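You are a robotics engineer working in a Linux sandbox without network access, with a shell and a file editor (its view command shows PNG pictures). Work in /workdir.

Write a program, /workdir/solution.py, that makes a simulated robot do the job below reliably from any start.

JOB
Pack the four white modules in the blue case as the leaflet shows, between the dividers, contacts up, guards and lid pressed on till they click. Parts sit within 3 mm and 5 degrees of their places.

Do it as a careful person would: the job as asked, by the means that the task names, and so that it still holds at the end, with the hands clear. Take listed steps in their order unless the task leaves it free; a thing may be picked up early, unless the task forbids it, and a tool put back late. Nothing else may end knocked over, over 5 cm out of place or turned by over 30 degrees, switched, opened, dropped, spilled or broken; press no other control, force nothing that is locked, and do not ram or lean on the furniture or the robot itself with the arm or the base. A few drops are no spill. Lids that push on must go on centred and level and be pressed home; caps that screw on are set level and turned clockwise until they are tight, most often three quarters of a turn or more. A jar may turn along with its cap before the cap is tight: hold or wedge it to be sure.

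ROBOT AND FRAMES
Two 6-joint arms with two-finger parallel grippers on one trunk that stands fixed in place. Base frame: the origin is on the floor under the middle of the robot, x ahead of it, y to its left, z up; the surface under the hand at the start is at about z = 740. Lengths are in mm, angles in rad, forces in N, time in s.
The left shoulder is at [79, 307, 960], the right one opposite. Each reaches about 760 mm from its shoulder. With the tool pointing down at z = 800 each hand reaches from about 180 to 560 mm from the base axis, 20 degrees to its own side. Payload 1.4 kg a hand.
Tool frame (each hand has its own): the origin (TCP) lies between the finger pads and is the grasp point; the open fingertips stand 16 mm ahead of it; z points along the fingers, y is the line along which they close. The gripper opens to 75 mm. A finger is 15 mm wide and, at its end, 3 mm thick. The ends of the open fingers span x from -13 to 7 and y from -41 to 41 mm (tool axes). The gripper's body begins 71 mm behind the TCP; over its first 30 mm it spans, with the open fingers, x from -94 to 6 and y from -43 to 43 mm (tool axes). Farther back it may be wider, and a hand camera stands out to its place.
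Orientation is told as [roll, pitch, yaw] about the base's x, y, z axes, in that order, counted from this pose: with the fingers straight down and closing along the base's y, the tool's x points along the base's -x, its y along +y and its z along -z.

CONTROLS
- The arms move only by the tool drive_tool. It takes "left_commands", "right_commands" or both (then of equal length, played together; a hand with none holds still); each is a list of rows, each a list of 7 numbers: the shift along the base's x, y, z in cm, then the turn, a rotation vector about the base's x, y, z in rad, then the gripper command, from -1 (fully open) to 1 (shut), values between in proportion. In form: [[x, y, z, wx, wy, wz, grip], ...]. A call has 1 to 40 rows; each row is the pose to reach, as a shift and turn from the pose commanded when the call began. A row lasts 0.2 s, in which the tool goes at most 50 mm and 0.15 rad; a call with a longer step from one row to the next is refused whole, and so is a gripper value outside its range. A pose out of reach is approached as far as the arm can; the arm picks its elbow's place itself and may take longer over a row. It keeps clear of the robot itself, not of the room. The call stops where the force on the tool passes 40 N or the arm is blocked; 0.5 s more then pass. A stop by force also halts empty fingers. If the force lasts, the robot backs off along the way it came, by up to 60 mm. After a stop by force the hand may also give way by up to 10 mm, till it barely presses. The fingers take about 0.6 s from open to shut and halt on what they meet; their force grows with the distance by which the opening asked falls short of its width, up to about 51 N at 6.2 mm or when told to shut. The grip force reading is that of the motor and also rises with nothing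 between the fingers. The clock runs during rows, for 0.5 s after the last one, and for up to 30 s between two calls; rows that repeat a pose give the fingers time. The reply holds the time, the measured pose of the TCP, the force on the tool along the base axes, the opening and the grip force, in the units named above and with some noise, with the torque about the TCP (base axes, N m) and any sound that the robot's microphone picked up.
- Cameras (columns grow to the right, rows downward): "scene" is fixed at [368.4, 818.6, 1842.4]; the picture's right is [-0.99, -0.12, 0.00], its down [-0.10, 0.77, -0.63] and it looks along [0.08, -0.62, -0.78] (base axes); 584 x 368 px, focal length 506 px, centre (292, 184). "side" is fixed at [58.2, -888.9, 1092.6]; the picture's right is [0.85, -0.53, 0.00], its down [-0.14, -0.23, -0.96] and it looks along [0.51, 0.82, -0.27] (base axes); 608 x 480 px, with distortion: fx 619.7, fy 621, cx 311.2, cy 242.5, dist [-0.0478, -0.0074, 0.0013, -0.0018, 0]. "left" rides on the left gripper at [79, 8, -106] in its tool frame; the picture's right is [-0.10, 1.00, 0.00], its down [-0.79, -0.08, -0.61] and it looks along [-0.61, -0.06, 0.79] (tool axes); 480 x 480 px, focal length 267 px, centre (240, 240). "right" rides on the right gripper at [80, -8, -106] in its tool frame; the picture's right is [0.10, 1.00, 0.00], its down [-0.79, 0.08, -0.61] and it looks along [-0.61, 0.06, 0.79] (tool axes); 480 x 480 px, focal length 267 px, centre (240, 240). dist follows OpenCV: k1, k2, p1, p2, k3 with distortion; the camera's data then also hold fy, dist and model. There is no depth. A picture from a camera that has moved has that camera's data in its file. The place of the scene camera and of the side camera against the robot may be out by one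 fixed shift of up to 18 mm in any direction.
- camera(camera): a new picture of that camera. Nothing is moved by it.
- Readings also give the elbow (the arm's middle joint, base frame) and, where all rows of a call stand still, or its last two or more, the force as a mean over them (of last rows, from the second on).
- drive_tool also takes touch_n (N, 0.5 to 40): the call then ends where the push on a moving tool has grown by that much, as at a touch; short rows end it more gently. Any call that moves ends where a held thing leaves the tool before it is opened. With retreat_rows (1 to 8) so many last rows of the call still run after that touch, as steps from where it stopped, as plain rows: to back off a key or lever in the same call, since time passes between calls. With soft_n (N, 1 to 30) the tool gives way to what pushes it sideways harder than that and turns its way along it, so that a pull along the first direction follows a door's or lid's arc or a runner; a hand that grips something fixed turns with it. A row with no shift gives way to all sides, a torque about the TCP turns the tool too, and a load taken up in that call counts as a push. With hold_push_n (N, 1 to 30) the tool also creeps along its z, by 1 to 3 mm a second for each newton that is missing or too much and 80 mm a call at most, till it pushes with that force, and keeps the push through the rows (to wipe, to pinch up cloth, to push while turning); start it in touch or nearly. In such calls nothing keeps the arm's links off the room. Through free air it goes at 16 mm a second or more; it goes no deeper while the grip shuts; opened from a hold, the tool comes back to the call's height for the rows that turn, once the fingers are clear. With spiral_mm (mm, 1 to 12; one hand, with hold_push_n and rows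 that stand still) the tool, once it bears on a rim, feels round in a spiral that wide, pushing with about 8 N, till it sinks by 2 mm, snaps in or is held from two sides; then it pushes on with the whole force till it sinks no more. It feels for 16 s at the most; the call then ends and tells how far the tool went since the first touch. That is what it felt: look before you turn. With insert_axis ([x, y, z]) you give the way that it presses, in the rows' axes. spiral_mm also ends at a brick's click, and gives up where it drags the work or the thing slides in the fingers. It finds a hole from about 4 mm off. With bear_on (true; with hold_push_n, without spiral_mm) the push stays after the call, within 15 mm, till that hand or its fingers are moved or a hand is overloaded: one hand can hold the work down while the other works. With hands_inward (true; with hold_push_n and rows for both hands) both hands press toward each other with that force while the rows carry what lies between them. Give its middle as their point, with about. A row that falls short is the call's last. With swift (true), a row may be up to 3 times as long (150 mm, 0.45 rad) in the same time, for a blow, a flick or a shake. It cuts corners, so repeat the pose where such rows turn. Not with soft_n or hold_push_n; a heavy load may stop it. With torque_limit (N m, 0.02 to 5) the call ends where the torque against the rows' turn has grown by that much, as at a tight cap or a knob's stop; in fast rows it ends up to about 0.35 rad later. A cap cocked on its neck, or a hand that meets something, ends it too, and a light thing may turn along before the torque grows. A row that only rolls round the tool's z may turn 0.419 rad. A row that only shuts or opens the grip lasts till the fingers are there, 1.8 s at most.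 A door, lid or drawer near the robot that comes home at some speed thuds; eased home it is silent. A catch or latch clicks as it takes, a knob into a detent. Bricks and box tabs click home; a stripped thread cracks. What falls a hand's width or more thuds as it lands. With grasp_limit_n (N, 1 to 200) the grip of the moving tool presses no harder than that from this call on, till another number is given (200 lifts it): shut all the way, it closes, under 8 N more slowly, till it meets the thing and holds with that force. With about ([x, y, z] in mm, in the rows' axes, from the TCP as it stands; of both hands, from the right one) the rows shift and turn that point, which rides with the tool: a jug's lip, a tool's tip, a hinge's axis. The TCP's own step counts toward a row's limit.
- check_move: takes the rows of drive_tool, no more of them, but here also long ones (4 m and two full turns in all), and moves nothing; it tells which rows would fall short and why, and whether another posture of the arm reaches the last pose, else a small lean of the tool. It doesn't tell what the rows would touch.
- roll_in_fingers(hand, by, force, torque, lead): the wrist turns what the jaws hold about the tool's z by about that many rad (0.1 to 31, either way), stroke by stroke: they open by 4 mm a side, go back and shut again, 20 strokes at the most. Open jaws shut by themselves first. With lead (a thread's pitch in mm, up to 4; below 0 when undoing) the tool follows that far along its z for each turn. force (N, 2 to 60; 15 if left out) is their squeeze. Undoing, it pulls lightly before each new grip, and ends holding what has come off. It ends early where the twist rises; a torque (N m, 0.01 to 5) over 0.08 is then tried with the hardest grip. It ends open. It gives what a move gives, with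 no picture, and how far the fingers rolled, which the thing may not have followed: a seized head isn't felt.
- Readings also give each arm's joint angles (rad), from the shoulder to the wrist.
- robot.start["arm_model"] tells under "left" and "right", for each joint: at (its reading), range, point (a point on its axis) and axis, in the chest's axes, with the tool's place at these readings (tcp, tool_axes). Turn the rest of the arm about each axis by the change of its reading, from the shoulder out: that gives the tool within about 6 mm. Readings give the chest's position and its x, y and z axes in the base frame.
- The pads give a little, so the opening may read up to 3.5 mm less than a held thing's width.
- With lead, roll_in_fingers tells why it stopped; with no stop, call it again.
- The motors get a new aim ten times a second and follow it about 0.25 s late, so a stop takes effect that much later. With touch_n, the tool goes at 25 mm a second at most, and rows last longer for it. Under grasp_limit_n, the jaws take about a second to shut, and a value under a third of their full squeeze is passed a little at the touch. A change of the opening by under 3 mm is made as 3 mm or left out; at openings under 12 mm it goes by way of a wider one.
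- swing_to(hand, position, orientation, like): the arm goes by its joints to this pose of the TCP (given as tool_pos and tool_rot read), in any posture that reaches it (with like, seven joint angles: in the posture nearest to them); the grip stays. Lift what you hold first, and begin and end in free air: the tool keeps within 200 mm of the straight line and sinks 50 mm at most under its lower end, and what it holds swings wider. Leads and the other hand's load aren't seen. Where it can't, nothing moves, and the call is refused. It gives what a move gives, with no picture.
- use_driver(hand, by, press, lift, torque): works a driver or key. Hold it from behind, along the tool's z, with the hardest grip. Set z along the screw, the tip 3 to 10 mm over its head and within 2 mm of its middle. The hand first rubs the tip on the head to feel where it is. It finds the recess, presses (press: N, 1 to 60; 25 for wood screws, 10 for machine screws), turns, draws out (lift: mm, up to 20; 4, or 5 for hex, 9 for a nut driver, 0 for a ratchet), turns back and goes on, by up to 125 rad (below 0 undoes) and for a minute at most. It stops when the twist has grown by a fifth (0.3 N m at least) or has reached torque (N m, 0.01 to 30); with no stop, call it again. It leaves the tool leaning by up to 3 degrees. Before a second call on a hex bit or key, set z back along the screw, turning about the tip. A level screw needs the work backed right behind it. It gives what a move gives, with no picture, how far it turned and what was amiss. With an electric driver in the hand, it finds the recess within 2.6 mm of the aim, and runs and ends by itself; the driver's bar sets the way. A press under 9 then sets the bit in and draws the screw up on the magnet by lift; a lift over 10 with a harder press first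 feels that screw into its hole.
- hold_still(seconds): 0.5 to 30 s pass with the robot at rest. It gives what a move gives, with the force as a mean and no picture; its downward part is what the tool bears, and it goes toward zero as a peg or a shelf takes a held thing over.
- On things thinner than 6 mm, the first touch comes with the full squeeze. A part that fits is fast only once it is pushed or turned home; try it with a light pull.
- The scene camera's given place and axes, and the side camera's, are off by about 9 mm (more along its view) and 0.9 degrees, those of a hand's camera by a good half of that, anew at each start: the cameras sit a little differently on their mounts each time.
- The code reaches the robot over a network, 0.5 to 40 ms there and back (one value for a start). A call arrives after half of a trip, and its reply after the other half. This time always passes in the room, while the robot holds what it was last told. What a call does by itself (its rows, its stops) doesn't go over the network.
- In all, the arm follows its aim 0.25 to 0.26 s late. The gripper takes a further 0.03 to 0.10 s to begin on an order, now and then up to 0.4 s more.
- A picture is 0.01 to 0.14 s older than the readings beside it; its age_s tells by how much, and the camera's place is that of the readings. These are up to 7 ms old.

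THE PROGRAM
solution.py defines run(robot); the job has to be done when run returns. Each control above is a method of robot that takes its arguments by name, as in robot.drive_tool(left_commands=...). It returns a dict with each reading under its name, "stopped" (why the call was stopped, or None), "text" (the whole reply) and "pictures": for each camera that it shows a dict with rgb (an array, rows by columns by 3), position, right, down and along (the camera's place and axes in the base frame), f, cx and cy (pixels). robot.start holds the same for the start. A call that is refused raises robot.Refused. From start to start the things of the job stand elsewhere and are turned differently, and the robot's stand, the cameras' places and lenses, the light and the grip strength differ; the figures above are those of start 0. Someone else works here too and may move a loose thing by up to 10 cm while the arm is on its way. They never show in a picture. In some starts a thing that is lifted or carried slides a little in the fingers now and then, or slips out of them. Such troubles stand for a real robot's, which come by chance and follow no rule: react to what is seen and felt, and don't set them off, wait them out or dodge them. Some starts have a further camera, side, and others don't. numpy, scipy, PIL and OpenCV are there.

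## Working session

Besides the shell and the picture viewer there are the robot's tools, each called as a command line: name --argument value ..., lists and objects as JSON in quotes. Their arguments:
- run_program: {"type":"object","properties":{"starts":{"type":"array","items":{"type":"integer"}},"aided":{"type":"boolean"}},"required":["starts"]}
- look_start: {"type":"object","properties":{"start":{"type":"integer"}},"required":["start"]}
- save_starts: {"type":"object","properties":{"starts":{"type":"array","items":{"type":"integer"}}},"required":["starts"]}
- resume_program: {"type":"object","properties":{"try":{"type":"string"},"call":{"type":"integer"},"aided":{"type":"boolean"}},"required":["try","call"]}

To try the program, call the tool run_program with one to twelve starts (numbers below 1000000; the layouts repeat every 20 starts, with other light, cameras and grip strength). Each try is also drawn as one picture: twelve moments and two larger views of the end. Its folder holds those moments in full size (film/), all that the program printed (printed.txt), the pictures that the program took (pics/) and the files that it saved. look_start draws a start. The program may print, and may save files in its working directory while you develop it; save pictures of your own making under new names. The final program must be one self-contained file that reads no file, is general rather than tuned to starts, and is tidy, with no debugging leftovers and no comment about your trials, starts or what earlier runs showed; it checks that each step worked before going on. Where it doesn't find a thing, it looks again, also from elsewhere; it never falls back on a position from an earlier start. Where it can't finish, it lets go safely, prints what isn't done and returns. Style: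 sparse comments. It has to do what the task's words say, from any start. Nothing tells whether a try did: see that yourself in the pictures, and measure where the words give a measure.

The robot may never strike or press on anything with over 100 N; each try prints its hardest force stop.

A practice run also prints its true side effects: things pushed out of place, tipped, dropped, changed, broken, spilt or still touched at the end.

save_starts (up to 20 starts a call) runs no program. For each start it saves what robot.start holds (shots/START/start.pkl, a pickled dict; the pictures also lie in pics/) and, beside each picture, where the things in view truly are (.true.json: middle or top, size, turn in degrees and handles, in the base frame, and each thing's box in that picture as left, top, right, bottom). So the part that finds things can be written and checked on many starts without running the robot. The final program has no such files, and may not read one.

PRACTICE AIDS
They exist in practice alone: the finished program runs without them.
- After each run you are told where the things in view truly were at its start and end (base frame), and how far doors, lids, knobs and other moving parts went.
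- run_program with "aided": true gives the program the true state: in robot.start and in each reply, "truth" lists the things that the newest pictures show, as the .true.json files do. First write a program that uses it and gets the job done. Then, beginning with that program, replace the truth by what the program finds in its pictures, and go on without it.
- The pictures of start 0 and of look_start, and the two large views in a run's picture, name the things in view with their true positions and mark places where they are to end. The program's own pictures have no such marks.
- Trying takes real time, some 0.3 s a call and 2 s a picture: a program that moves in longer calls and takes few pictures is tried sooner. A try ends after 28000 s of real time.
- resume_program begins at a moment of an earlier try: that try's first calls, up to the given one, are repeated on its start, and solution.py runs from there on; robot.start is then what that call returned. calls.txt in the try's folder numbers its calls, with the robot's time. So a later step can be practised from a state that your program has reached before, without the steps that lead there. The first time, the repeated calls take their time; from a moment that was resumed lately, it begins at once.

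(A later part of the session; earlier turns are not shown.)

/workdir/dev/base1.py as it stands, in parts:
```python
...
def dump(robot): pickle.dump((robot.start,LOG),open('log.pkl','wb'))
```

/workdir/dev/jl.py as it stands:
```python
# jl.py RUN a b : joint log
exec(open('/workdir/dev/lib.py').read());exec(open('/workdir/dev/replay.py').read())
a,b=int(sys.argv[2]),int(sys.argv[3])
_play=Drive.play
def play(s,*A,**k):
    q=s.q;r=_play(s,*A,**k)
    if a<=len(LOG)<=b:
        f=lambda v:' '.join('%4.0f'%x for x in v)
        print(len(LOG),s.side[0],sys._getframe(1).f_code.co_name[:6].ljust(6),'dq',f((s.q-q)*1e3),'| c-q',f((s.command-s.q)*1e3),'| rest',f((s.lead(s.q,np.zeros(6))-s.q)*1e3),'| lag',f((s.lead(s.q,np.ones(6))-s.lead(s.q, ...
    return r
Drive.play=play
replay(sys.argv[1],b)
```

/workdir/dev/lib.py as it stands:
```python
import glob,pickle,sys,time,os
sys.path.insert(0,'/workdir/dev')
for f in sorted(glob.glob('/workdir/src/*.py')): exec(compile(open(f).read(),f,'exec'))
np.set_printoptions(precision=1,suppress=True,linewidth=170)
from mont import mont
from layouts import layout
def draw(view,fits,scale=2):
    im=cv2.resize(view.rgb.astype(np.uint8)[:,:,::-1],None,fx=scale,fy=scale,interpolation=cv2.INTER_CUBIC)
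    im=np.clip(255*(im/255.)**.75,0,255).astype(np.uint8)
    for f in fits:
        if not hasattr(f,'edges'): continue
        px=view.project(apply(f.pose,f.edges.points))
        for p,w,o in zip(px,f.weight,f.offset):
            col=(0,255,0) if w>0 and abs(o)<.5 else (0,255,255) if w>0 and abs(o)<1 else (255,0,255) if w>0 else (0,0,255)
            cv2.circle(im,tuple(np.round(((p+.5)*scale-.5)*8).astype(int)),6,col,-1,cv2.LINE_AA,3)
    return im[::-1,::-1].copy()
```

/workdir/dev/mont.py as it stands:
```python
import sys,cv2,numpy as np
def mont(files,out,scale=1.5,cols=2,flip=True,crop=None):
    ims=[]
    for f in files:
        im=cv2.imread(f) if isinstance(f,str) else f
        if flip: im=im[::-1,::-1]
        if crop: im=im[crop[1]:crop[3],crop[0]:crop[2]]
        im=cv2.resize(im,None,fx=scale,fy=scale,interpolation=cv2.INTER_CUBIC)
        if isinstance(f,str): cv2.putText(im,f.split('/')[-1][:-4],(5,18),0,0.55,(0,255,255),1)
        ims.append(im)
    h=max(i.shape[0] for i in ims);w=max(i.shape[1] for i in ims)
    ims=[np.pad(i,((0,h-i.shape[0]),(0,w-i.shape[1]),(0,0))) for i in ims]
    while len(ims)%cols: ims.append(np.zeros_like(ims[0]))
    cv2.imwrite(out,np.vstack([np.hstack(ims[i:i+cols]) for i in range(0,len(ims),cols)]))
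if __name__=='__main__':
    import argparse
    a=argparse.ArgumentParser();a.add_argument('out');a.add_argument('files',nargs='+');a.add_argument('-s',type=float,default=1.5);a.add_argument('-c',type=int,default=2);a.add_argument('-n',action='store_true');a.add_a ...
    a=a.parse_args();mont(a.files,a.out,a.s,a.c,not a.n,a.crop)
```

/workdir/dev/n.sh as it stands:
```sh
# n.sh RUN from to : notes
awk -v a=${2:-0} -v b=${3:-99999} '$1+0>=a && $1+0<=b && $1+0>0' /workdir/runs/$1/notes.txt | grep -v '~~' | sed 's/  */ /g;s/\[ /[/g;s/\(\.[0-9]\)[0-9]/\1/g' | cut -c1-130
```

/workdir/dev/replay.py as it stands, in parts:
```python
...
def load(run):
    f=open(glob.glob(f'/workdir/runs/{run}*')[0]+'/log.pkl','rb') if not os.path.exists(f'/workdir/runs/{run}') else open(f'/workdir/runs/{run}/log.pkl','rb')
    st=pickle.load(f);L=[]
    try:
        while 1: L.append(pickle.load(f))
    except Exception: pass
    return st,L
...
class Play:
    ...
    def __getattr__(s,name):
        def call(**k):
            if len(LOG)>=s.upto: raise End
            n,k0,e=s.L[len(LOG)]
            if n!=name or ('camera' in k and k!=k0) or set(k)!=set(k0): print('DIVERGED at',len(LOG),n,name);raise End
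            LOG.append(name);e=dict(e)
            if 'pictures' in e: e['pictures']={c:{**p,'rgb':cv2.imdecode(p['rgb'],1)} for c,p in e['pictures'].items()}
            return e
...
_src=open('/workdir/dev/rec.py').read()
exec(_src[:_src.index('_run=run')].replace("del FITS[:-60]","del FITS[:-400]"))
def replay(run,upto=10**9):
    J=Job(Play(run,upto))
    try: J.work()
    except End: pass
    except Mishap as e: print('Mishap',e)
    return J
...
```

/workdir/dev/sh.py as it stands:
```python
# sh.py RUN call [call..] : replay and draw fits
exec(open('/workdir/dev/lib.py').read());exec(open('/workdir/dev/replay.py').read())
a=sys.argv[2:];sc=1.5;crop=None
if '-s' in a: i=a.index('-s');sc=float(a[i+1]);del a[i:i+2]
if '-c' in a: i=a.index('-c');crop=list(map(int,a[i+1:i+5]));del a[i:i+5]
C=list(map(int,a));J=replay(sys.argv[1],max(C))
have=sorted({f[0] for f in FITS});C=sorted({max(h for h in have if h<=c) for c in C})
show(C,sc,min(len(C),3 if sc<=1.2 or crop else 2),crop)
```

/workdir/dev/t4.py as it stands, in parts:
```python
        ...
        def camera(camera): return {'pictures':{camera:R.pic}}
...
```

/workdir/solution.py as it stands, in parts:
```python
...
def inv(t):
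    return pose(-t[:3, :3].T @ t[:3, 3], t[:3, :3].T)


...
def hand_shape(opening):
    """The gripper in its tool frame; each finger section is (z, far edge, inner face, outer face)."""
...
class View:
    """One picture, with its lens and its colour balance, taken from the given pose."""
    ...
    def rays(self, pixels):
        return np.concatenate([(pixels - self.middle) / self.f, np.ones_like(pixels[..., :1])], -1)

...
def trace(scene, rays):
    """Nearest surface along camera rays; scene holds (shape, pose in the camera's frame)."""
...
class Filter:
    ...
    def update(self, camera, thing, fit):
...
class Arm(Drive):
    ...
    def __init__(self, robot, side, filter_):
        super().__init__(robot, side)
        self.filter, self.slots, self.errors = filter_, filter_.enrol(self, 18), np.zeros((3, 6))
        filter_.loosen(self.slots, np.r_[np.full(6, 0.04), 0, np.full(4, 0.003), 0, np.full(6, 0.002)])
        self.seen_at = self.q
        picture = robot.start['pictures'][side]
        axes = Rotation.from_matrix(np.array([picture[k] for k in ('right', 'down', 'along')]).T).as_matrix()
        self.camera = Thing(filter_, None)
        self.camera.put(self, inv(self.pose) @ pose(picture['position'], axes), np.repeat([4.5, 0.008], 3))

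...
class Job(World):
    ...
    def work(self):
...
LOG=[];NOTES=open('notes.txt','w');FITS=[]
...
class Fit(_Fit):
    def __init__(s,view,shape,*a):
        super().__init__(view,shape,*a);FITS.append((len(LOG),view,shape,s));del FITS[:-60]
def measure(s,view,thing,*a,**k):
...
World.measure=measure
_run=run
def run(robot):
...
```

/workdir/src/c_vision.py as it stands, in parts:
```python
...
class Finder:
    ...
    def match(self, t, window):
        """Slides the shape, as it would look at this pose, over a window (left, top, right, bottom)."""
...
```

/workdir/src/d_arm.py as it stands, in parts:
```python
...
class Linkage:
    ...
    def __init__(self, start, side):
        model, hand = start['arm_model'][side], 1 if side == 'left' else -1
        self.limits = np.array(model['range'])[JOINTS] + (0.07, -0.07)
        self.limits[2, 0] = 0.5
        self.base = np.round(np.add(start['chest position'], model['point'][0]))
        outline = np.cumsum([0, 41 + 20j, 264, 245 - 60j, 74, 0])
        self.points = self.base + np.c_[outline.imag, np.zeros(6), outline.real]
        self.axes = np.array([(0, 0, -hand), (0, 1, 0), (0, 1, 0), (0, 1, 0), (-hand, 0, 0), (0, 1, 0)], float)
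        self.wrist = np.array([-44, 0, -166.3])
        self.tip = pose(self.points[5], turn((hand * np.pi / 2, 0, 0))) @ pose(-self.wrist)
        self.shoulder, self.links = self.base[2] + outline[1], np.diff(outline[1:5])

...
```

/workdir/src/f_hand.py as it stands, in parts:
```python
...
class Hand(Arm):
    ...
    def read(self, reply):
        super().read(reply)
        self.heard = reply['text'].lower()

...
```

View /workdir/runs/017_start0/film.png

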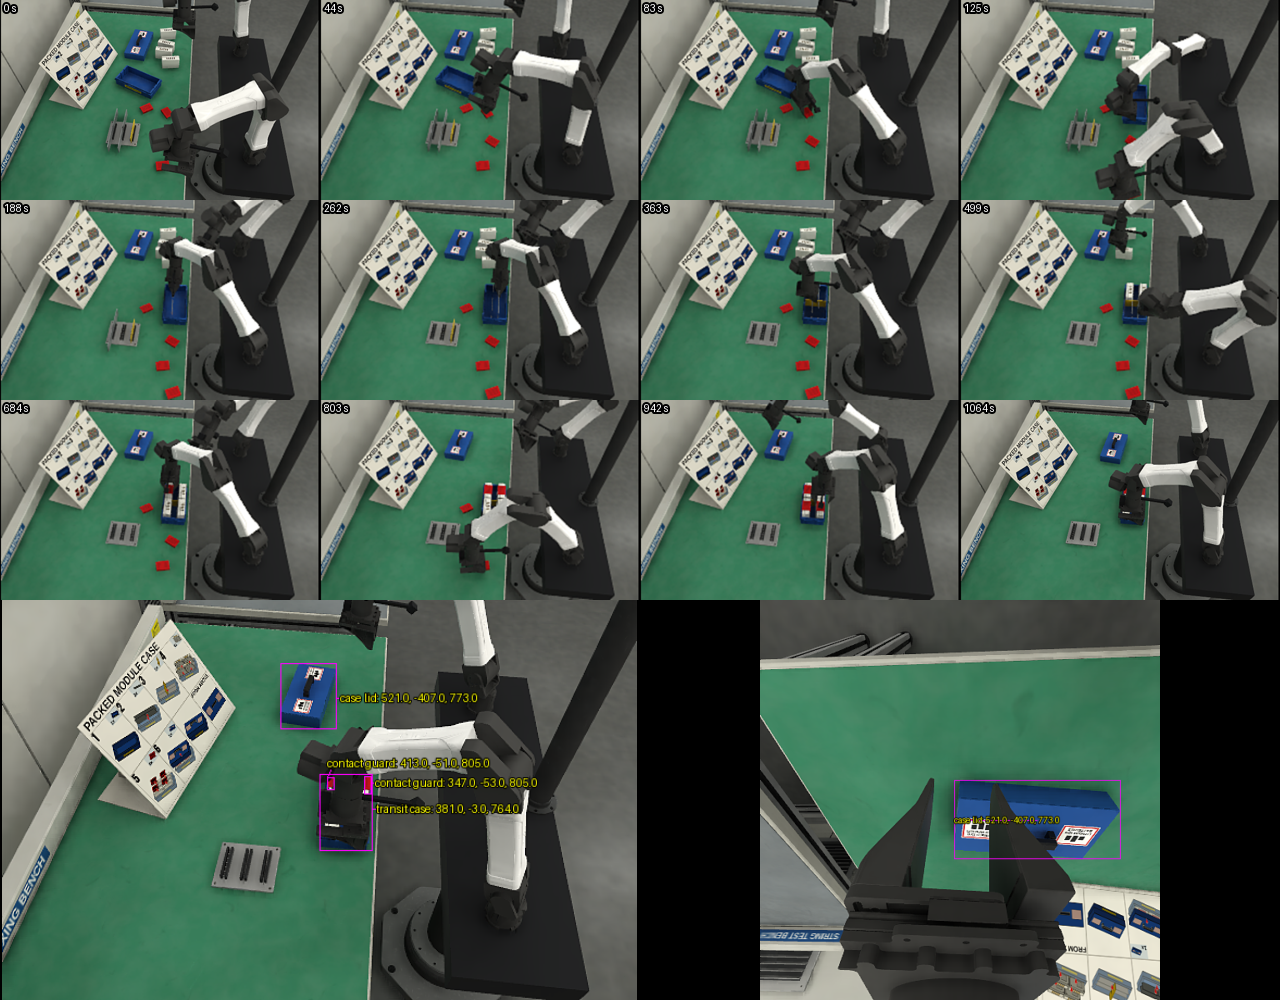

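```bash
cd /workdir && python3 dev/jl.py 017_start10 300 307 | cut -c1-220; python3 dev/sh.py 017_start10 304 306 -s 1.2; grep -n "" runs/017_start10/calls.txt | sed -n 303,308p
```

```text
300 l follow dq   -2  -40  -78  106   -0   -1 | c-q    2  -32  -15   14    2    1 | rest    0   -8   -0   -3    2    0 | lag    6   27   17   11    8    9 | [353.7 -58.2 839.2] [-1.  1. -3.] 19.5
303 r follow dq -485 1696 -1719  574  711 -487 | c-q   -6 -272  464 -210 -341 -112 | rest  114  -24  134 -212  -89  106 | lag   23    5   23   30   30   23 | [ 498.4 -492.1  837.6] [-2.  1.  1.] 56.4
305 r follow dq   51  279 -494  213   89   87 | c-q -108 -652 1154 -557 -564 -302 | rest   76 -145  277 -223 -207   28 | lag   30  -16   -8   28   -9   42 | [ 530.6 -487.1  828.8] [-4.  1.  0.] 56.4
307 l follow dq   -0   -0   -5    1   -0    0 | c-q    0    0    0    0    0    0 | rest    0   -8   -0   -3    2    0 | lag    6   27   17   11    8    9 | [354.  -58.5 839.9] [ 1. -0. -1.] 19.5
Mishap the left arm was stopped: stopped in row 2 (right hand): the force on the tool passed its limit at 40 N (the readings are from after the stop); the commanded pose is now the measured one
303:303 434.9 s drive_tool
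304:304 435.0 s camera
305:305 436.2 s drive_tool
306:306 436.2 s camera
307:307 438.7 s drive_tool
```

```bash
cd /workdir && cat > dev/tx.py <<'E'
# tx.py RUN call.. : texts and args
exec(open('/workdir/dev/lib.py').read());exec(open('/workdir/dev/replay.py').read())
st,L=load(sys.argv[1])
for c in map(int,sys.argv[2:]):
    n,k,e=L[c-1]
    print(c,n,{a:(len(v),np.round(v[-1],2).tolist()) if 'commands' in a else v for a,v in k.items()})
    print('   ',' | '.join(l for l in e['text'].split('\n') if not any(w in l for w in('chest','elbow','moment','finger_force')))[:900])
E
python3 dev/tx.py 017_start10 198 199 303 305; python3 - <<'E'
import sys
sys.argv=['x']
exec(open('/workdir/dev/lib.py').read());exec(open('/workdir/dev/replay.py').read())
st,L=load('017_start10')
np.set_printoptions(precision=2)
print(np.array(L[302][1]['right_commands']))
E
```

```text
198 drive_tool {'left_commands': (31, [-22.33, -28.79, 4.7, -0.07, 0.11, 0.17, 1.0])}
    time_s: 304.7 | left_tool_pos: [378.1, -60.7, 856.7] | left_tool_rot: [0.002, -0.075, -1.44] | left_force: [4.4, -5.7, 0.2] | left_gripper_width: 2.3 | left_joint angles: [0.883, 1.063, 0.0, 0.702, 1.312, 1.532, -0.557] | right_tool_pos: [261.2, -233.0, 940.2] | right_tool_rot: [0.345, -0.552, 0.038] | right_force: [-0.1, 0.6, -0.3] | right_gripper_width: 19.5 | right_joint angles: [0.056, -0.613, 0.0, 2.491, 0.707, 1.234, 0.016] | left joints allow a turn about the tool's z of: [1.396, -2.618]
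199 drive_tool {'right_commands': (10, [-0.4, 5.19, 0.35, 0.16, -0.09, 0.14, 0.49])}
    time_s: 307.3 | left_tool_pos: [378.3, -60.8, 855.6] | left_tool_rot: [0.002, -0.075, -1.442] | left_force: [4.9, -6.8, 0.2] | left_gripper_width: 2.3 | left_joint angles: [0.883, 1.063, 0.0, 0.709, 1.307, 1.532, -0.557] | right_tool_pos: [261.0, -179.5, 945.5] | right_tool_rot: [0.522, -0.651, 0.07] | right_force: [1.1, -0.7, 1.9] | right_gripper_width: 19.5 | right_joint angles: [0.218, -0.656, 0.0, 2.571, 0.515, 1.143, 0.129] | right joints allow a turn about the tool's z of: [2.094, -2.443]
303 drive_tool {'right_commands': (25, [25.63, -31.76, -11.09, -0.88, 0.53, -0.28, -0.5])}
    time_s: 434.9 | left_tool_pos: [364.0, -59.1, 843.8] | left_tool_rot: [-0.064, -0.018, 0.122] | left_force: [-1.3, -0.5, -1.2] | left_gripper_width: 19.5 | left_joint angles: [0.785, 0.929, 0.0, 1.016, 1.136, 1.545, 0.908] | right_tool_pos: [521.4, -489.7, 840.5] | right_tool_rot: [-0.319, -0.054, 0.076] | right_force: [-2.1, 0.9, 1.4] | right_gripper_width: 56.4 | right_joint angles: [-0.267, 1.04, 0.0, 0.852, 1.089, 1.854, -0.358] | right joints allow a turn about the tool's z of: [2.443, -1.745]
305 drive_tool {'right_commands': (19, [-1.66, 0.09, -0.55, 0.09, -0.08, 0.08, -0.5])}
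    time_s: 436.2 | left_tool_pos: [364.1, -59.2, 844.0] | left_tool_rot: [-0.064, -0.018, 0.122] | left_force: [0.6, 1.2, -1.9] | left_gripper_width: 19.5 | left_joint angles: [0.785, 0.929, 0.0, 1.016, 1.136, 1.545, 0.908] | right_tool_pos: [552.9, -481.6, 831.0] | right_tool_rot: [-0.4, -0.061, 0.035] | right_force: [-4.1, 0.9, 0.3] | right_gripper_width: 56.4 | right_joint angles: [-0.216, 1.319, 0.0, 0.358, 1.302, 1.943, -0.271] | right hand out of reach, approached as far as the arm can: row 2 (row 2: the arm can't take that pose from this posture; short by 8.0 mm and 0.017 rad) | right joints allow a turn about the tool's z of: [0.698, -1.745]
[[  1.28  -1.55   0.02  -0.08   0.04  -0.05  -0.5 ]
 [  2.28  -3.25   0.1   -0.16   0.09  -0.1   -0.5 ]
 [  2.44  -3.32   0.14  -0.16   0.09  -0.11  -0.5 ]
 [  2.91  -3.53   0.28  -0.18   0.09  -0.11  -0.5 ]
 [  3.71  -3.89   0.49  -0.2    0.1   -0.13  -0.5 ]
 [  4.8   -4.42   0.74  -0.22   0.1   -0.14  -0.5 ]
 [  6.19  -5.12   0.98  -0.26   0.11  -0.17  -0.5 ]
 [  7.83  -6.03   1.16  -0.3    0.12  -0.19  -0.5 ]
 [  9.69  -7.16   1.25  -0.35   0.14  -0.21  -0.5 ]
 [ 11.7   -8.52   1.17  -0.4    0.16  -0.24  -0.5 ]
 [ 13.8  -10.14   0.9   -0.45   0.18  -0.26  -0.5 ]
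 [ 15.9  -11.98   0.41  -0.5    0.21  -0.28  -0.5 ]
 [ 17.91 -14.03  -0.32  -0.56   0.24  -0.29  -0.5 ]
 [ 19.76 -16.25  -1.27  -0.61   0.27  -0.3   -0.5 ]
 [ 21.37 -18.55  -2.4   -0.66   0.31  -0.31  -0.5 ]
 [ 22.71 -20.88  -3.68  -0.71   0.35  -0.31  -0.5 ]
 [ 23.76 -23.13  -5.03  -0.75   0.39  -0.31  -0.5 ]
 [ 24.53 -25.25  -6.38  -0.78   0.42  -0.31  -0.5 ]
 [ 25.04 -27.14  -7.67  -0.81   0.45  -0.3   -0.5 ]
 [ 25.36 -28.76  -8.82  -0.84   0.48  -0.29  -0.5 ]
 [ 25.53 -30.05  -9.78  -0.86   0.5   -0.29  -0.5 ]
 [ 25.6  -31.   -10.5   -0.87   0.52  -0.28  -0.5 ]
 [ 25.63 -31.57 -10.94  -0.87   0.53  -0.28  -0.5 ]
 [ 25.63 -31.76 -11.09  -0.88   0.53  -0.28  -0.5 ]
 [ 25.63 -31.76 -11.09  -0.88   0.53  -0.28  -0.5 ]]
```

```bash
cd /workdir && python3 dev/tx.py 017_start10 114 | cut -c1-1200; python3 dev/jl.py 017_start10 1 200 | grep ' r ' | tail -5| cut -c1-200; python3 - <<'E'
import sys,re,collections
sys.argv=['x']
exec(open('/workdir/dev/lib.py').read());exec(open('/workdir/dev/replay.py').read())
C=collections.Counter()
for r in sorted(os.listdir('/workdir/runs')):
    if not os.path.exists(f'/workdir/runs/{r}/log.pkl') or r<'013': continue
    st,L=load(r)
    for i,(n,k,e) in enumerate(L):
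        for l in e.get('text','').split('\n'):
            if re.match(r'(time_s|left_|right_|chest|(left|right) joints allow)',l): continue
            C[re.sub(r'[-\d.]+','#',l)[:230]]+=1
for k,v in C.most_common(30): print(v,k)
print(st['arm_model']['right']['range'])
E
```

```text
114 drive_tool {'right_commands': (14, [-0.74, 19.37, -1.46, 0.64, -0.74, 0.29, 0.49])}
    time_s: 195.7 | left_tool_pos: [344.8, -57.7, 846.2] | left_tool_rot: [0.005, -0.029, -1.438] | left_force: [1.0, -1.1, 0.6] | left_gripper_width: 2.6 | left_joint angles: [0.941, 0.969, 0.0, 0.929, 1.216, 1.564, -0.497] | right_tool_pos: [261.4, -236.4, 941.6] | right_tool_rot: [0.333, -0.548, 0.04] | right_force: [2.5, 0.1, 1.1] | right_gripper_width: 19.5 | right_joint angles: [0.047, -0.607, 0.0, 2.478, 0.721, 1.241, 0.005] | right hand out of reach, approached as far as the arm can: row 9 (row 9: the arm would meet the robot's body; short by 19.0 mm and 0.105 rad) | right joints allow a turn about the tool's z of: [2.269, 0.0]
95 r follow dq   -2  -56  -42  110   -0   -2 | c-q    1  -28   -3    4   -2   -1 | rest   -1   -1    7   -4   -2   -2 | lag    5   16    5    6   13   11 | [295.6 -61.2 824.2] [-0. -0. -2.] 19.5
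96 r follow dq   -5  -75  -83  168   -2   -2 | c-q    4  -21  -14   11   -0   -0 | rest   -1   -1    6   -4   -2   -2 | lag    5   16    6    6   13   11 | [294.7 -64.3 869.6] [-0.  1. -2.] 19.5
112 r follow dq -1158 -536  264  326   12  541 | c-q   -0  -22   21    6   -7   15 | rest   -1    3    6   -4   -2   -2 | lag    5   17    6    6   13   11 | [ 233.2 -361.6  962.9] [ 4. -1.  0.] 19.5
114 r follow dq  304 -502  476 -518 -335  262 | c-q  193 -269  254 -304 -178  177 | rest    1    1    8   -4   -2   -0 | lag    5   19    8    6   13   11 | [ 244.  -242.1  933.6] [2. 0. 1.] 19.5
199 r follow dq  171  -49   93 -206  -98  124 | c-q  202 -177  287 -477 -118  201 | rest   72 -118   93 -114  -91   61 | lag   18   55   30   21   30   19 | [ 245.7 -188.9  933.3] [ 1. -1.  2.] 19.5
464 taken
4 heard: snap
4 right hand out of reach, approached as far as the arm can: row # (row #: the arm can't take that pose from this posture; short by # mm and # rad)
2 stops so far: #
2 right hand out of reach, approached as far as the arm can: row # (row #: the arm would meet the robot's body; short by # mm and # rad)
1 stopped in row # (left hand): the arm was blocked (hand on something outside); the commanded pose is now the measured one
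1 stopped in row # (left hand): the arm was blocked; the commanded pose is now the measured one
1 stops so far: #, the hardest at # N
1 stopped in row # (right hand): the force on the tool passed its limit at # N (the readings are from after the stop); the commanded pose is now the measured one
[[-2.58309, 3.01942], [-1.53589, 2.05949], [0.0, 0.0], [0.03491, 3.05433], [-1.53589, 1.53589], [0.03491, 3.10669], [-2.05949, 2.05949]]
```

```bash
cd /workdir && bash dev/n.sh 017_start0 440 760 | grep -v "aligned\|down\|width" | cut -c1-90 | head -120
```

```text
444 sunk True [-1.7 -1.2 5.0 -21.2 19.9 -2.4]
446 in [-2.5 -0.5 5.3 -24.8 21.3 -0.5 ] [6.4 5.5 5.2 4.3]
451 push 5 [-1.8 0.0 0.9 -6.3 1.9 -0.3] [-3.4 1.8 8.2]
452 push 15 [-2.4 -0.5 -0.3 -8.6 4.3 -0.3] [-0.1 -0.2 17.5]
453 TEXT heard: snap
453 push 28 [-4.4 -2.4 -17.4 -21.8 18.4 -2.3] [-0.1 -1.9 27.1]
458 seated [-0.9 -0.0 1.5 -4.0 1.6 -0.5] [[] []]
458 PACK guard left [366.2 191.6 740.0] [0. 0. 0.]
465 pick error [-0.3 0.8 0.7 0. 0. 0. ]
470 watch [0.2 -0.8 2.6 0.5 1.0 0.1] [219.5 -174.3 962.4]
473 fit left case True 0.6 30 76
473 hover [-1.1 1.7 28.5 -8.7 14.5 -5.1]
476 fit right guard False 0.3 16 59
477 fit left module False 0.3 11 52
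477 near [-7.1 9.8 13.3 0.4 -2.1 -2.0]
488 fit right module True 0.6 21 32
489 fit left guard False 0.4 22 52
489 fit left module False 0.2 6 45
489 near [0.7 0.5 10.7 -41.1 -39.2 0.4]
494 sunk False [-0.6 -0.4 9.6 -45.0 -33.6 0.6]
496 fit left guard False 0.4 23 53
496 fit left module False 0.1 4 48
496 in [0.0 -1.8 10.1 -45.4 -34.5 2.8] [10.0 8.2 11.9 10.2 ]
499 fit right module False 0.3 18 36
500 fit left case False 0.0 0 51
500 fit left guard False 0.3 16 52
500 fit left module False 0.6 12 37
500 near [1.4 0.9 15.3 -0.5 -5.6 0.7]
503 sunk False [-0.2 -0.1 8.7 -8.2 5.7 0.7]
504 fit right module False 0.5 17 32
505 fit left case False 0.0 0 43
505 fit left guard False 0.4 20 51
505 fit left module False 0.4 13 43
505 in [0.1 -0.7 9.6 -9.4 0.1 -0.4] [9.8 9.4 9.8 9.4]
507 fit right module True 0.6 28 40
508 fit left case False 0.0 0 47
508 fit left guard True 0.6 33 54
508 near [3.3 0.0 21.2 13.6 -13.9 1.0]
516 sunk True [-0.9 0.2 6.6 6.9 18.0 1.5 ]
517 fit right guard False 0.7 13 42
517 fit right module True 0.6 23 31
518 in [0.6 0.2 8.6 11.2 6.5 8.9] [8.6 9.0 8.2 8.6]
525 push 5 [-1.2 1.2 1.4 13.1 10.5 6.5] [1.5 -1.4 11.9]
526 TEXT heard: snap
526 push 15 [-1.4 1.1 -3.9 14.1 9.1 6.5] [2.3 -2.8 17.3]
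527 push 28 [-2.8 0.1 -14.0 10.6 14.2 6.5 ] [-1.8 1.3 27.1]
532 seated [-1.3 0.2 1.5 0.7 1.7 -4.3] [[] []]
532 PACK guard left [400.8 312.2 739.6] [0. 0. 0.]
541 pick error [-0.8 -0.7 -0.3 0.0 -0. 0. ]
545 watch [0.6 -0.2 2.5 -0.0 1.3 -0.2] [301.9 -92.0 907.2]
548 fit left module False 0.4 26 44
548 hover [4.3 1.4 34.6 5.3 11.0 -4.5]
554 near [3.5 1. 16.4 18.4 17.0 -5.1]
559 near [1.8 1.5 16.7 23.7 33.5 -3.0]
564 sunk True [-1.4 -1.9 3.3 0.0 54.9 -3.4]
566 fit left case True 0.6 142 221
566 fit left module False 0.4 32 59
566 in [-1.6 -2.3 5.2 -0.1 56.9 -0.1] [6.8 6.8 3.6 3.6]
571 push 5 [-0.3 -1.5 2.7 7.8 20.1 3.6] [-0.1 -0.1 9.2]
572 push 15 [-0.7 -1.9 1.7 5.8 21.8 3.6] [1.1 0.2 17.2]
573 TEXT heard: snap
573 push 28 [-0.2 -2.8 -13.6 -0.8 19.9 3.3] [-2.4 0.8 26.0]
578 seated [-1.2 -0.5 3.0 4.6 3.7 0.2] [[] []]
578 PACK guard left [502.5 16.0 739.7] [0.2 -0. 3.1]
582 fit left case True 0.6 165 301
585 pick error [-0.8 -1.3 1.8 0.0 0. 0. ]
591 fit right case False 0.5 149 544
591 fit right guard True 0.6 28 63
591 fit right module False 0.5 25 56
592 fit left guard True 0.6 26 41
592 hover [0.9 -2.0 38.6 -4.8 14.6 7.3]
595 fit right case False 0.5 155 551
595 fit right guard False 0.3 11 41
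595 fit right module False 0.5 15 38
596 near [-1.4 -1.8 16.7 -12.7 -27.5 -3.7]
600 sunk False [0.2 0.1 10.5 1.1 -37.5 -3.4]
601 fit right case True 0.6 109 542
601 fit right module False 0.4 7 29
602 fit left case True 0.6 146 231
602 fit left guard True 0.6 34 50
602 in [0.7 -0.1 13.2 -2.9 -49.6 0.7] [11.9 11.7 14.6 14.5]
605 fit right module False 0.5 13 34
606 fit left guard True 0.6 36 54
606 near [-4.1 0.3 14.7 -8.2 3.1 -6.1]
610 fit right guard True 0.6 28 47
611 near [-2.0 -1.5 14.2 -17.4 -7.3 -6.1]
615 sunk True [1.0 0.8 5.3 -1.4 -26.4 -3.0]
617 fit left case True 0.6 150 209
617 in [1.1 0.5 5.7 -2.0 -24.0 -2.9] [5.0 5.0 6.4 6.3]
622 push 5 [0.3 -0.0 2.4 -9.2 -13.7 -2.6] [-0.8 -0.4 11.2]
623 TEXT heard: snap
623 push 15 [1.0 0.5 0.8 -7.4 -15.6 -2.6] [0.5 -0.7 17.0]
624 push 28 [3.1 2.4 -10.3 -1.6 -21.5 -2.6] [-0.2 0.4 24.4]
629 seated [-0.2 0.4 2.7 2.4 -18.8 -2.3 ] [[] []]
629 rake [[593.6 -436.2 -1.7] [549.1 -429.5 -1.7] [504.6 -422.9 -1.7]] [0.3 -0.3 1.5]
631 fit right lid False 0.1 24 150
638 fit right lid False 0.1 22 221
638 rake [[592.5 -435.0 -1.7] [547.9 -428.5 -1.7] [503.4 -422.0 -1.7]] [0.3 -0.3 1.5]
646 PACK lid right [503.6 -418.1 740.0] [0. 0. 0.]
650 fit right lid False 0.5 192 333
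650 fit right lid False 0.5 192 333
650 MISHAP the lid is not where it was
652 fit left case False 0.6 141 293
698 tails)
698 real 1305.8 cpu 112.0
```

```bash
cd /workdir && python3 dev/sh.py 017_start0 472 473 476 477 591 592 -s 1.1
```

```text
(no output)
```

View /workdir/view/a.png

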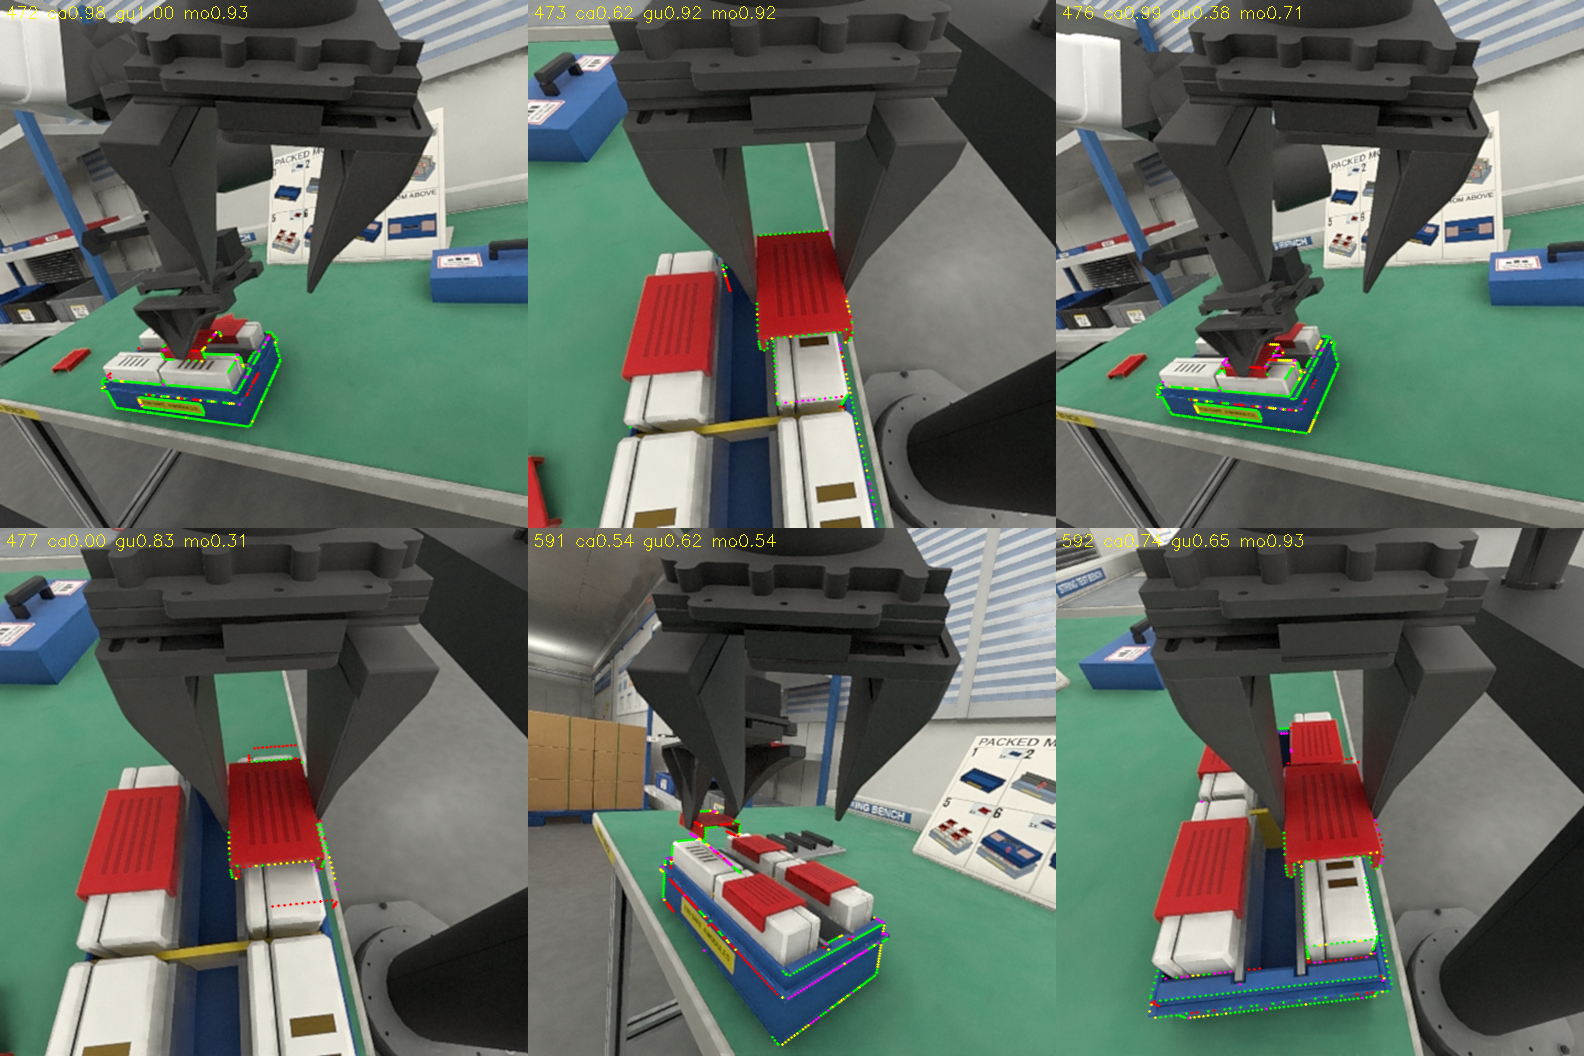

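```bash
cd /workdir && python3 dev/jl.py 017_start10 102 137 | grep ' l ' | cut -c1-60,150-220 | head -24; python3 dev/sh.py 017_start10 115 116 129 -s 1.1
```

```text
102 l follow dq   -0   21   38  -61    0   -0 | c-q   -4   1   10 | [534.8 225.  803. ] [0. 1. 1.] 27.1
103 l sink   dq    0    8  -15    5   -0    2 | c-q   -2   1   10 | [536.8 224.5 802.7] [-2. -0.  0.] 27.1
104 l sink   dq    0    1   22   -9   -0   -0 | c-q   -2   2   10 | [532.4 225.6 797.4] [ 0. -0.  2.] 27.1
105 l relax  dq    1   -1   -0    2    0    0 | c-q   -3       10 | [532.4 225.6 797.4] [-1.  0. -1.] 27.1
106 l close  dq   -2   -0    0   -6    2   -2 | c-q   -2       10 | [533.2 225.4 797.4] [ 1. -1. -0.] 2.6
107 l close  dq    0    0    0    0    0    0 | c-q   -2       10 | [533.2 225.4 797.4] [ 2. -1.  0.] 2.6
108 l bear   dq   -0   -4  -17   25    0   -0 | c-q   -1  -3   10 | [533.  225.4 803.4] [-0.  0. -3.] 2.6
109 l bear   dq   -0  -28  -12   17    1    0 | c-q   -1  -2   10 | [536.5 224.6 819.4] [ 2. -0. -2.] 2.6
110 l relax  dq   -1    2    0   -3   -1   -0 | c-q   -1   -   10 | [536.5 224.6 818.9] [ 1. -1.  1.] 2.6
111 l close  dq   -0   -0    0    0    0    0 | c-q   -1   -   10 | [536.5 224.6 818.9] [ 1. -1.  0.] 2.6
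113 l follow dq  711  -53  -13   77   12  882 | c-q    5       10 | [334.1 -48.8 847.6] [ 1. -2.  2.] 2.6
117 l follow dq   -2   -8   50  -42   -4   -7 | c-q   -1  -3    9 | [330.9 -45.6 835.2] [ 3. -6. -1.] 2.6
118 l nudge  dq   -3    1    2   -3   -0    0 | c-q    2   -    9 | [331.5 -45.2 834.7] [-2.  2. -1.] 2.6
119 l nudge  dq    1    0   -2   -2   -1   -0 | c-q    1   -    9 | [331.9 -46.  834.7] [ 2. -3.  0.] 2.6
120 l nudge  dq   -1   -0   -0   -0   -0    0 | c-q    2   -    9 | [331.9 -46.  834.7] [ 1. -1.  1.] 2.6
121 l nudge  dq    2   -0    0   -5    0    0 | c-q    0   -    9 | [332.6 -47.  834.5] [-1.  1.  2.] 2.6
122 l nudge  dq    2   -0   -0   -5    0    1 | c-q   -1   -    9 | [333.3 -48.  834.3] [ 3. -4.  1.] 2.6
123 l nudge  dq    0   -0    2   -2   -0   -1 | c-q   -2   -    9 | [333.4 -48.2 834. ] [ 3. -5.  0.] 2.6
124 l nudge  dq   -0   -1    3   -2   -2   -0 | c-q   -1   -    9 | [333.1 -48.2 833.5] [ 0.  0. -0.] 2.6
125 l nudge  dq    0    0   -2    0   -0    1 | c-q   -2   -    9 | [333.2 -48.3 833.6] [ 3. -4.  1.] 2.6
126 l nudge  dq   -2   -1    2   -0   -0   -1 | c-q    0   -    9 | [333.1 -48.2 833.7] [ 0. -1. -1.] 2.6
127 l nudge  dq   -0    0   -0   -0    0    0 | c-q    1   -    9 | [333.1 -48.2 833.7] [ 2. -3.  0.] 2.6
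130 l nudge  dq   -1    0   -0   -0    2   -0 | c-q   -1   -    9 | [332.4 -48.3 833. ] [-0. -0.  0.] 2.6
131 l nudge  dq    0    0   -0   -0   -0    0 | c-q   -1   -    9 | [332.4 -48.3 832.9] [ 1. -1.  1.] 2.6
```

View /workdir/view/a.png

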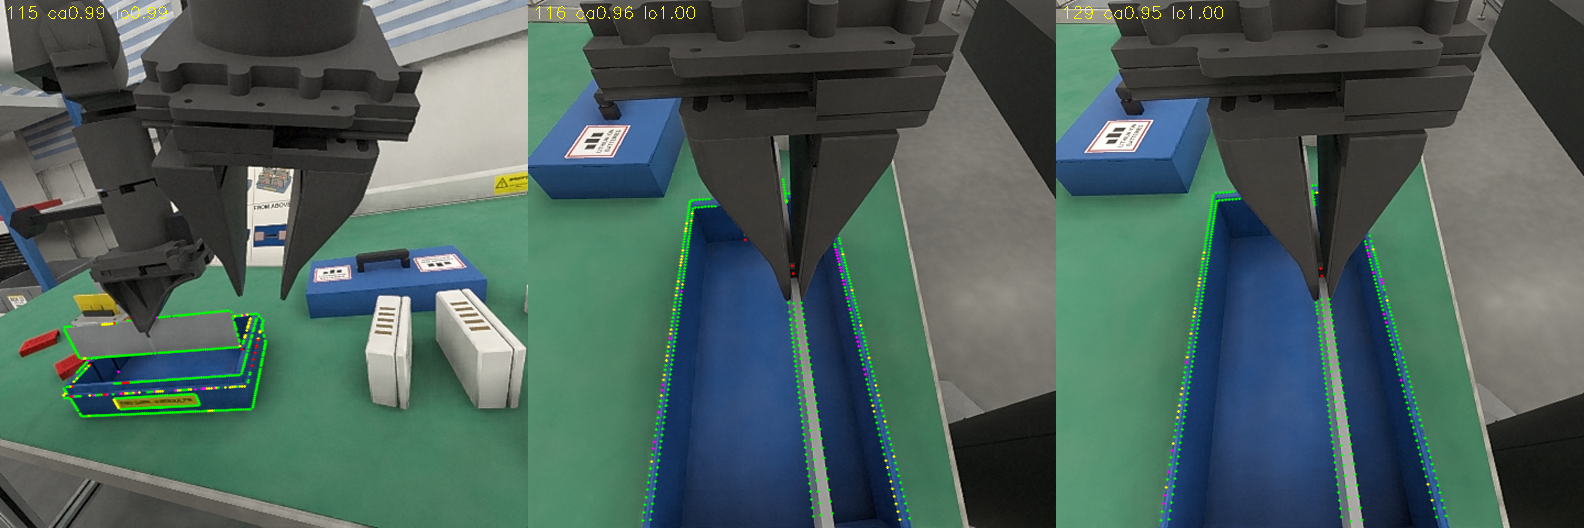

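```bash
cd /workdir && cp -r src dev/src17 && cat > dev/old.py <<'E'
# snapshots of a run's own code at each picture; world_at() rebuilds them with the present code
import copy
def own(run):
    src=open(f'/workdir/runs/{run}/solution.py').read();ns={};os.chdir('/workdir/view')
    exec(compile(src[:src.index('_run=run')].replace("del FITS[:-60]","del FITS[:-400]"),run,'exec'),ns);return ns
def load(run):
    f=open(f'/workdir/runs/{run}/log.pkl','rb');st=pickle.load(f);L=[]
    try:
        while 1: L.append(pickle.load(f))
    except Exception: pass
    return st,L
class End(BaseException): pass
class Play:
    Refused=KeyError
    def __init__(s,run,LOG,upto=10**9): s.start,s.L=load(run);s.upto=min(upto,len(s.L));s.LOG=LOG
    def __getattr__(s,name):
        def call(**k):
            if len(s.LOG)>=s.upto: raise End
            n,k0,e=s.L[len(s.LOG)]
            if n!=name or ('camera' in k and k!=k0) or set(k)!=set(k0): print('DIVERGED at',len(s.LOG),n,name);raise End
            s.LOG.append(name);e=dict(e)
            if 'pictures' in e: e['pictures']={c:{**p,'rgb':cv2.imdecode(p['rgb'],1)} for c,p in e['pictures'].items()}
            return e
        return call
def state_of(J):
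    T=J.things;ref=lambda p:None if p is None else T.index(p) if p in T else p.side
    return copy.deepcopy(dict(doubt=J.filter.doubt,front=J.front,things=[(ref(t.parent),t.local,t.known,t.sightings) for t in T],
        hands=[{**{k:getattr(h,k) for k in('q','errors','slack','width','seen_at')},'cam':h.camera.local,'held':ref(h.held)} for h in J.hands]))
def snaps(run):
    p=f'/workdir/runs/{run}/snaps.pkl'
    if not os.path.exists(p):
        ns=own(run);S={};old=ns['World'].snap
        def snap(s,h):
            v=old(s,h);S[len(ns['LOG'])]=(h.side,state_of(s));return v
        ns['World'].snap=snap
        try: ns['Job'](Play(run,ns['LOG'])).work()
        except (End,Exception) as e: pass
        pickle.dump(S,open(p,'wb'))
    return pickle.load(open(p,'rb'))
_C={}
def world_at(run,call):
    if run not in _C: _C[run]=(*load(run),snaps(run))
    st,L,S=_C[run];call=max(c for c in S if c<=call);side,s=S[call];s=copy.deepcopy(s)
    class R: start=st
    J=Job(R);H={h.side:h for h in J.hands};ref=lambda r:None if r is None else H[r] if r in H else J.things[r]
    J.filter.doubt=s['doubt'];J.front=s['front']
    for t,(p,l,k,n) in zip(J.things,s['things']): t.parent,t.local,t.known,t.sightings=ref(p),l,k,n
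    for h,d in zip(J.hands,s['hands']):
        h.camera.local=d.pop('cam');h.held=ref(d.pop('held'));h.__dict__.update(d)
    p=L[call-1][2]['pictures'][side];view=View({**p,'rgb':cv2.imdecode(p['rgb'],1)},H[side].camera.pose);view.hand=H[side];view.call=call
    return J,view
E
cat > dev/t9.py <<'E'
exec(open('/workdir/dev/lib.py').read());exec(open('/workdir/dev/old.py').read())
print(len(snaps(sys.argv[1])))
E
(python3 dev/t9.py 017_start0 & python3 dev/t9.py 017_start10; wait)
cat > dev/t10.py <<'E'
# overlay hand model
exec(open('/workdir/dev/lib.py').read());exec(open('/workdir/dev/old.py').read())
ims=[]
for a in sys.argv[1:]:
    r,c=a.split(':');J,v=world_at(r,int(c));sc=[(hand_shape(round(h.width)),inv(v.camera)@h.pose) for h in J.hands]
    g=np.moveaxis(np.indices((480,480))[::-1],0,-1).reshape(-1,2).astype(float)
    m=np.isfinite(trace(sc,v.rays(g))[0]).reshape(480,480).astype(np.uint8)
    im=(255*(v.rgb[:,:,::-1]/255)**.6).astype(np.uint8).copy();e=(cv2.dilate(m,np.ones((2,2),np.uint8))-m+m-cv2.erode(m,np.ones((1,1),np.uint8)))>0;im[e]=(0,0,255)
    ims.append(im[::-1,::-1][:330].copy())
mont(ims,'/workdir/view/a.png',1.1,3,False)
E
python3 dev/t10.py 017_start0:650 017_start0:476 017_start0:592 017_start0:591 017_start10:115 017_start10:116
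```

```text
76
189
```

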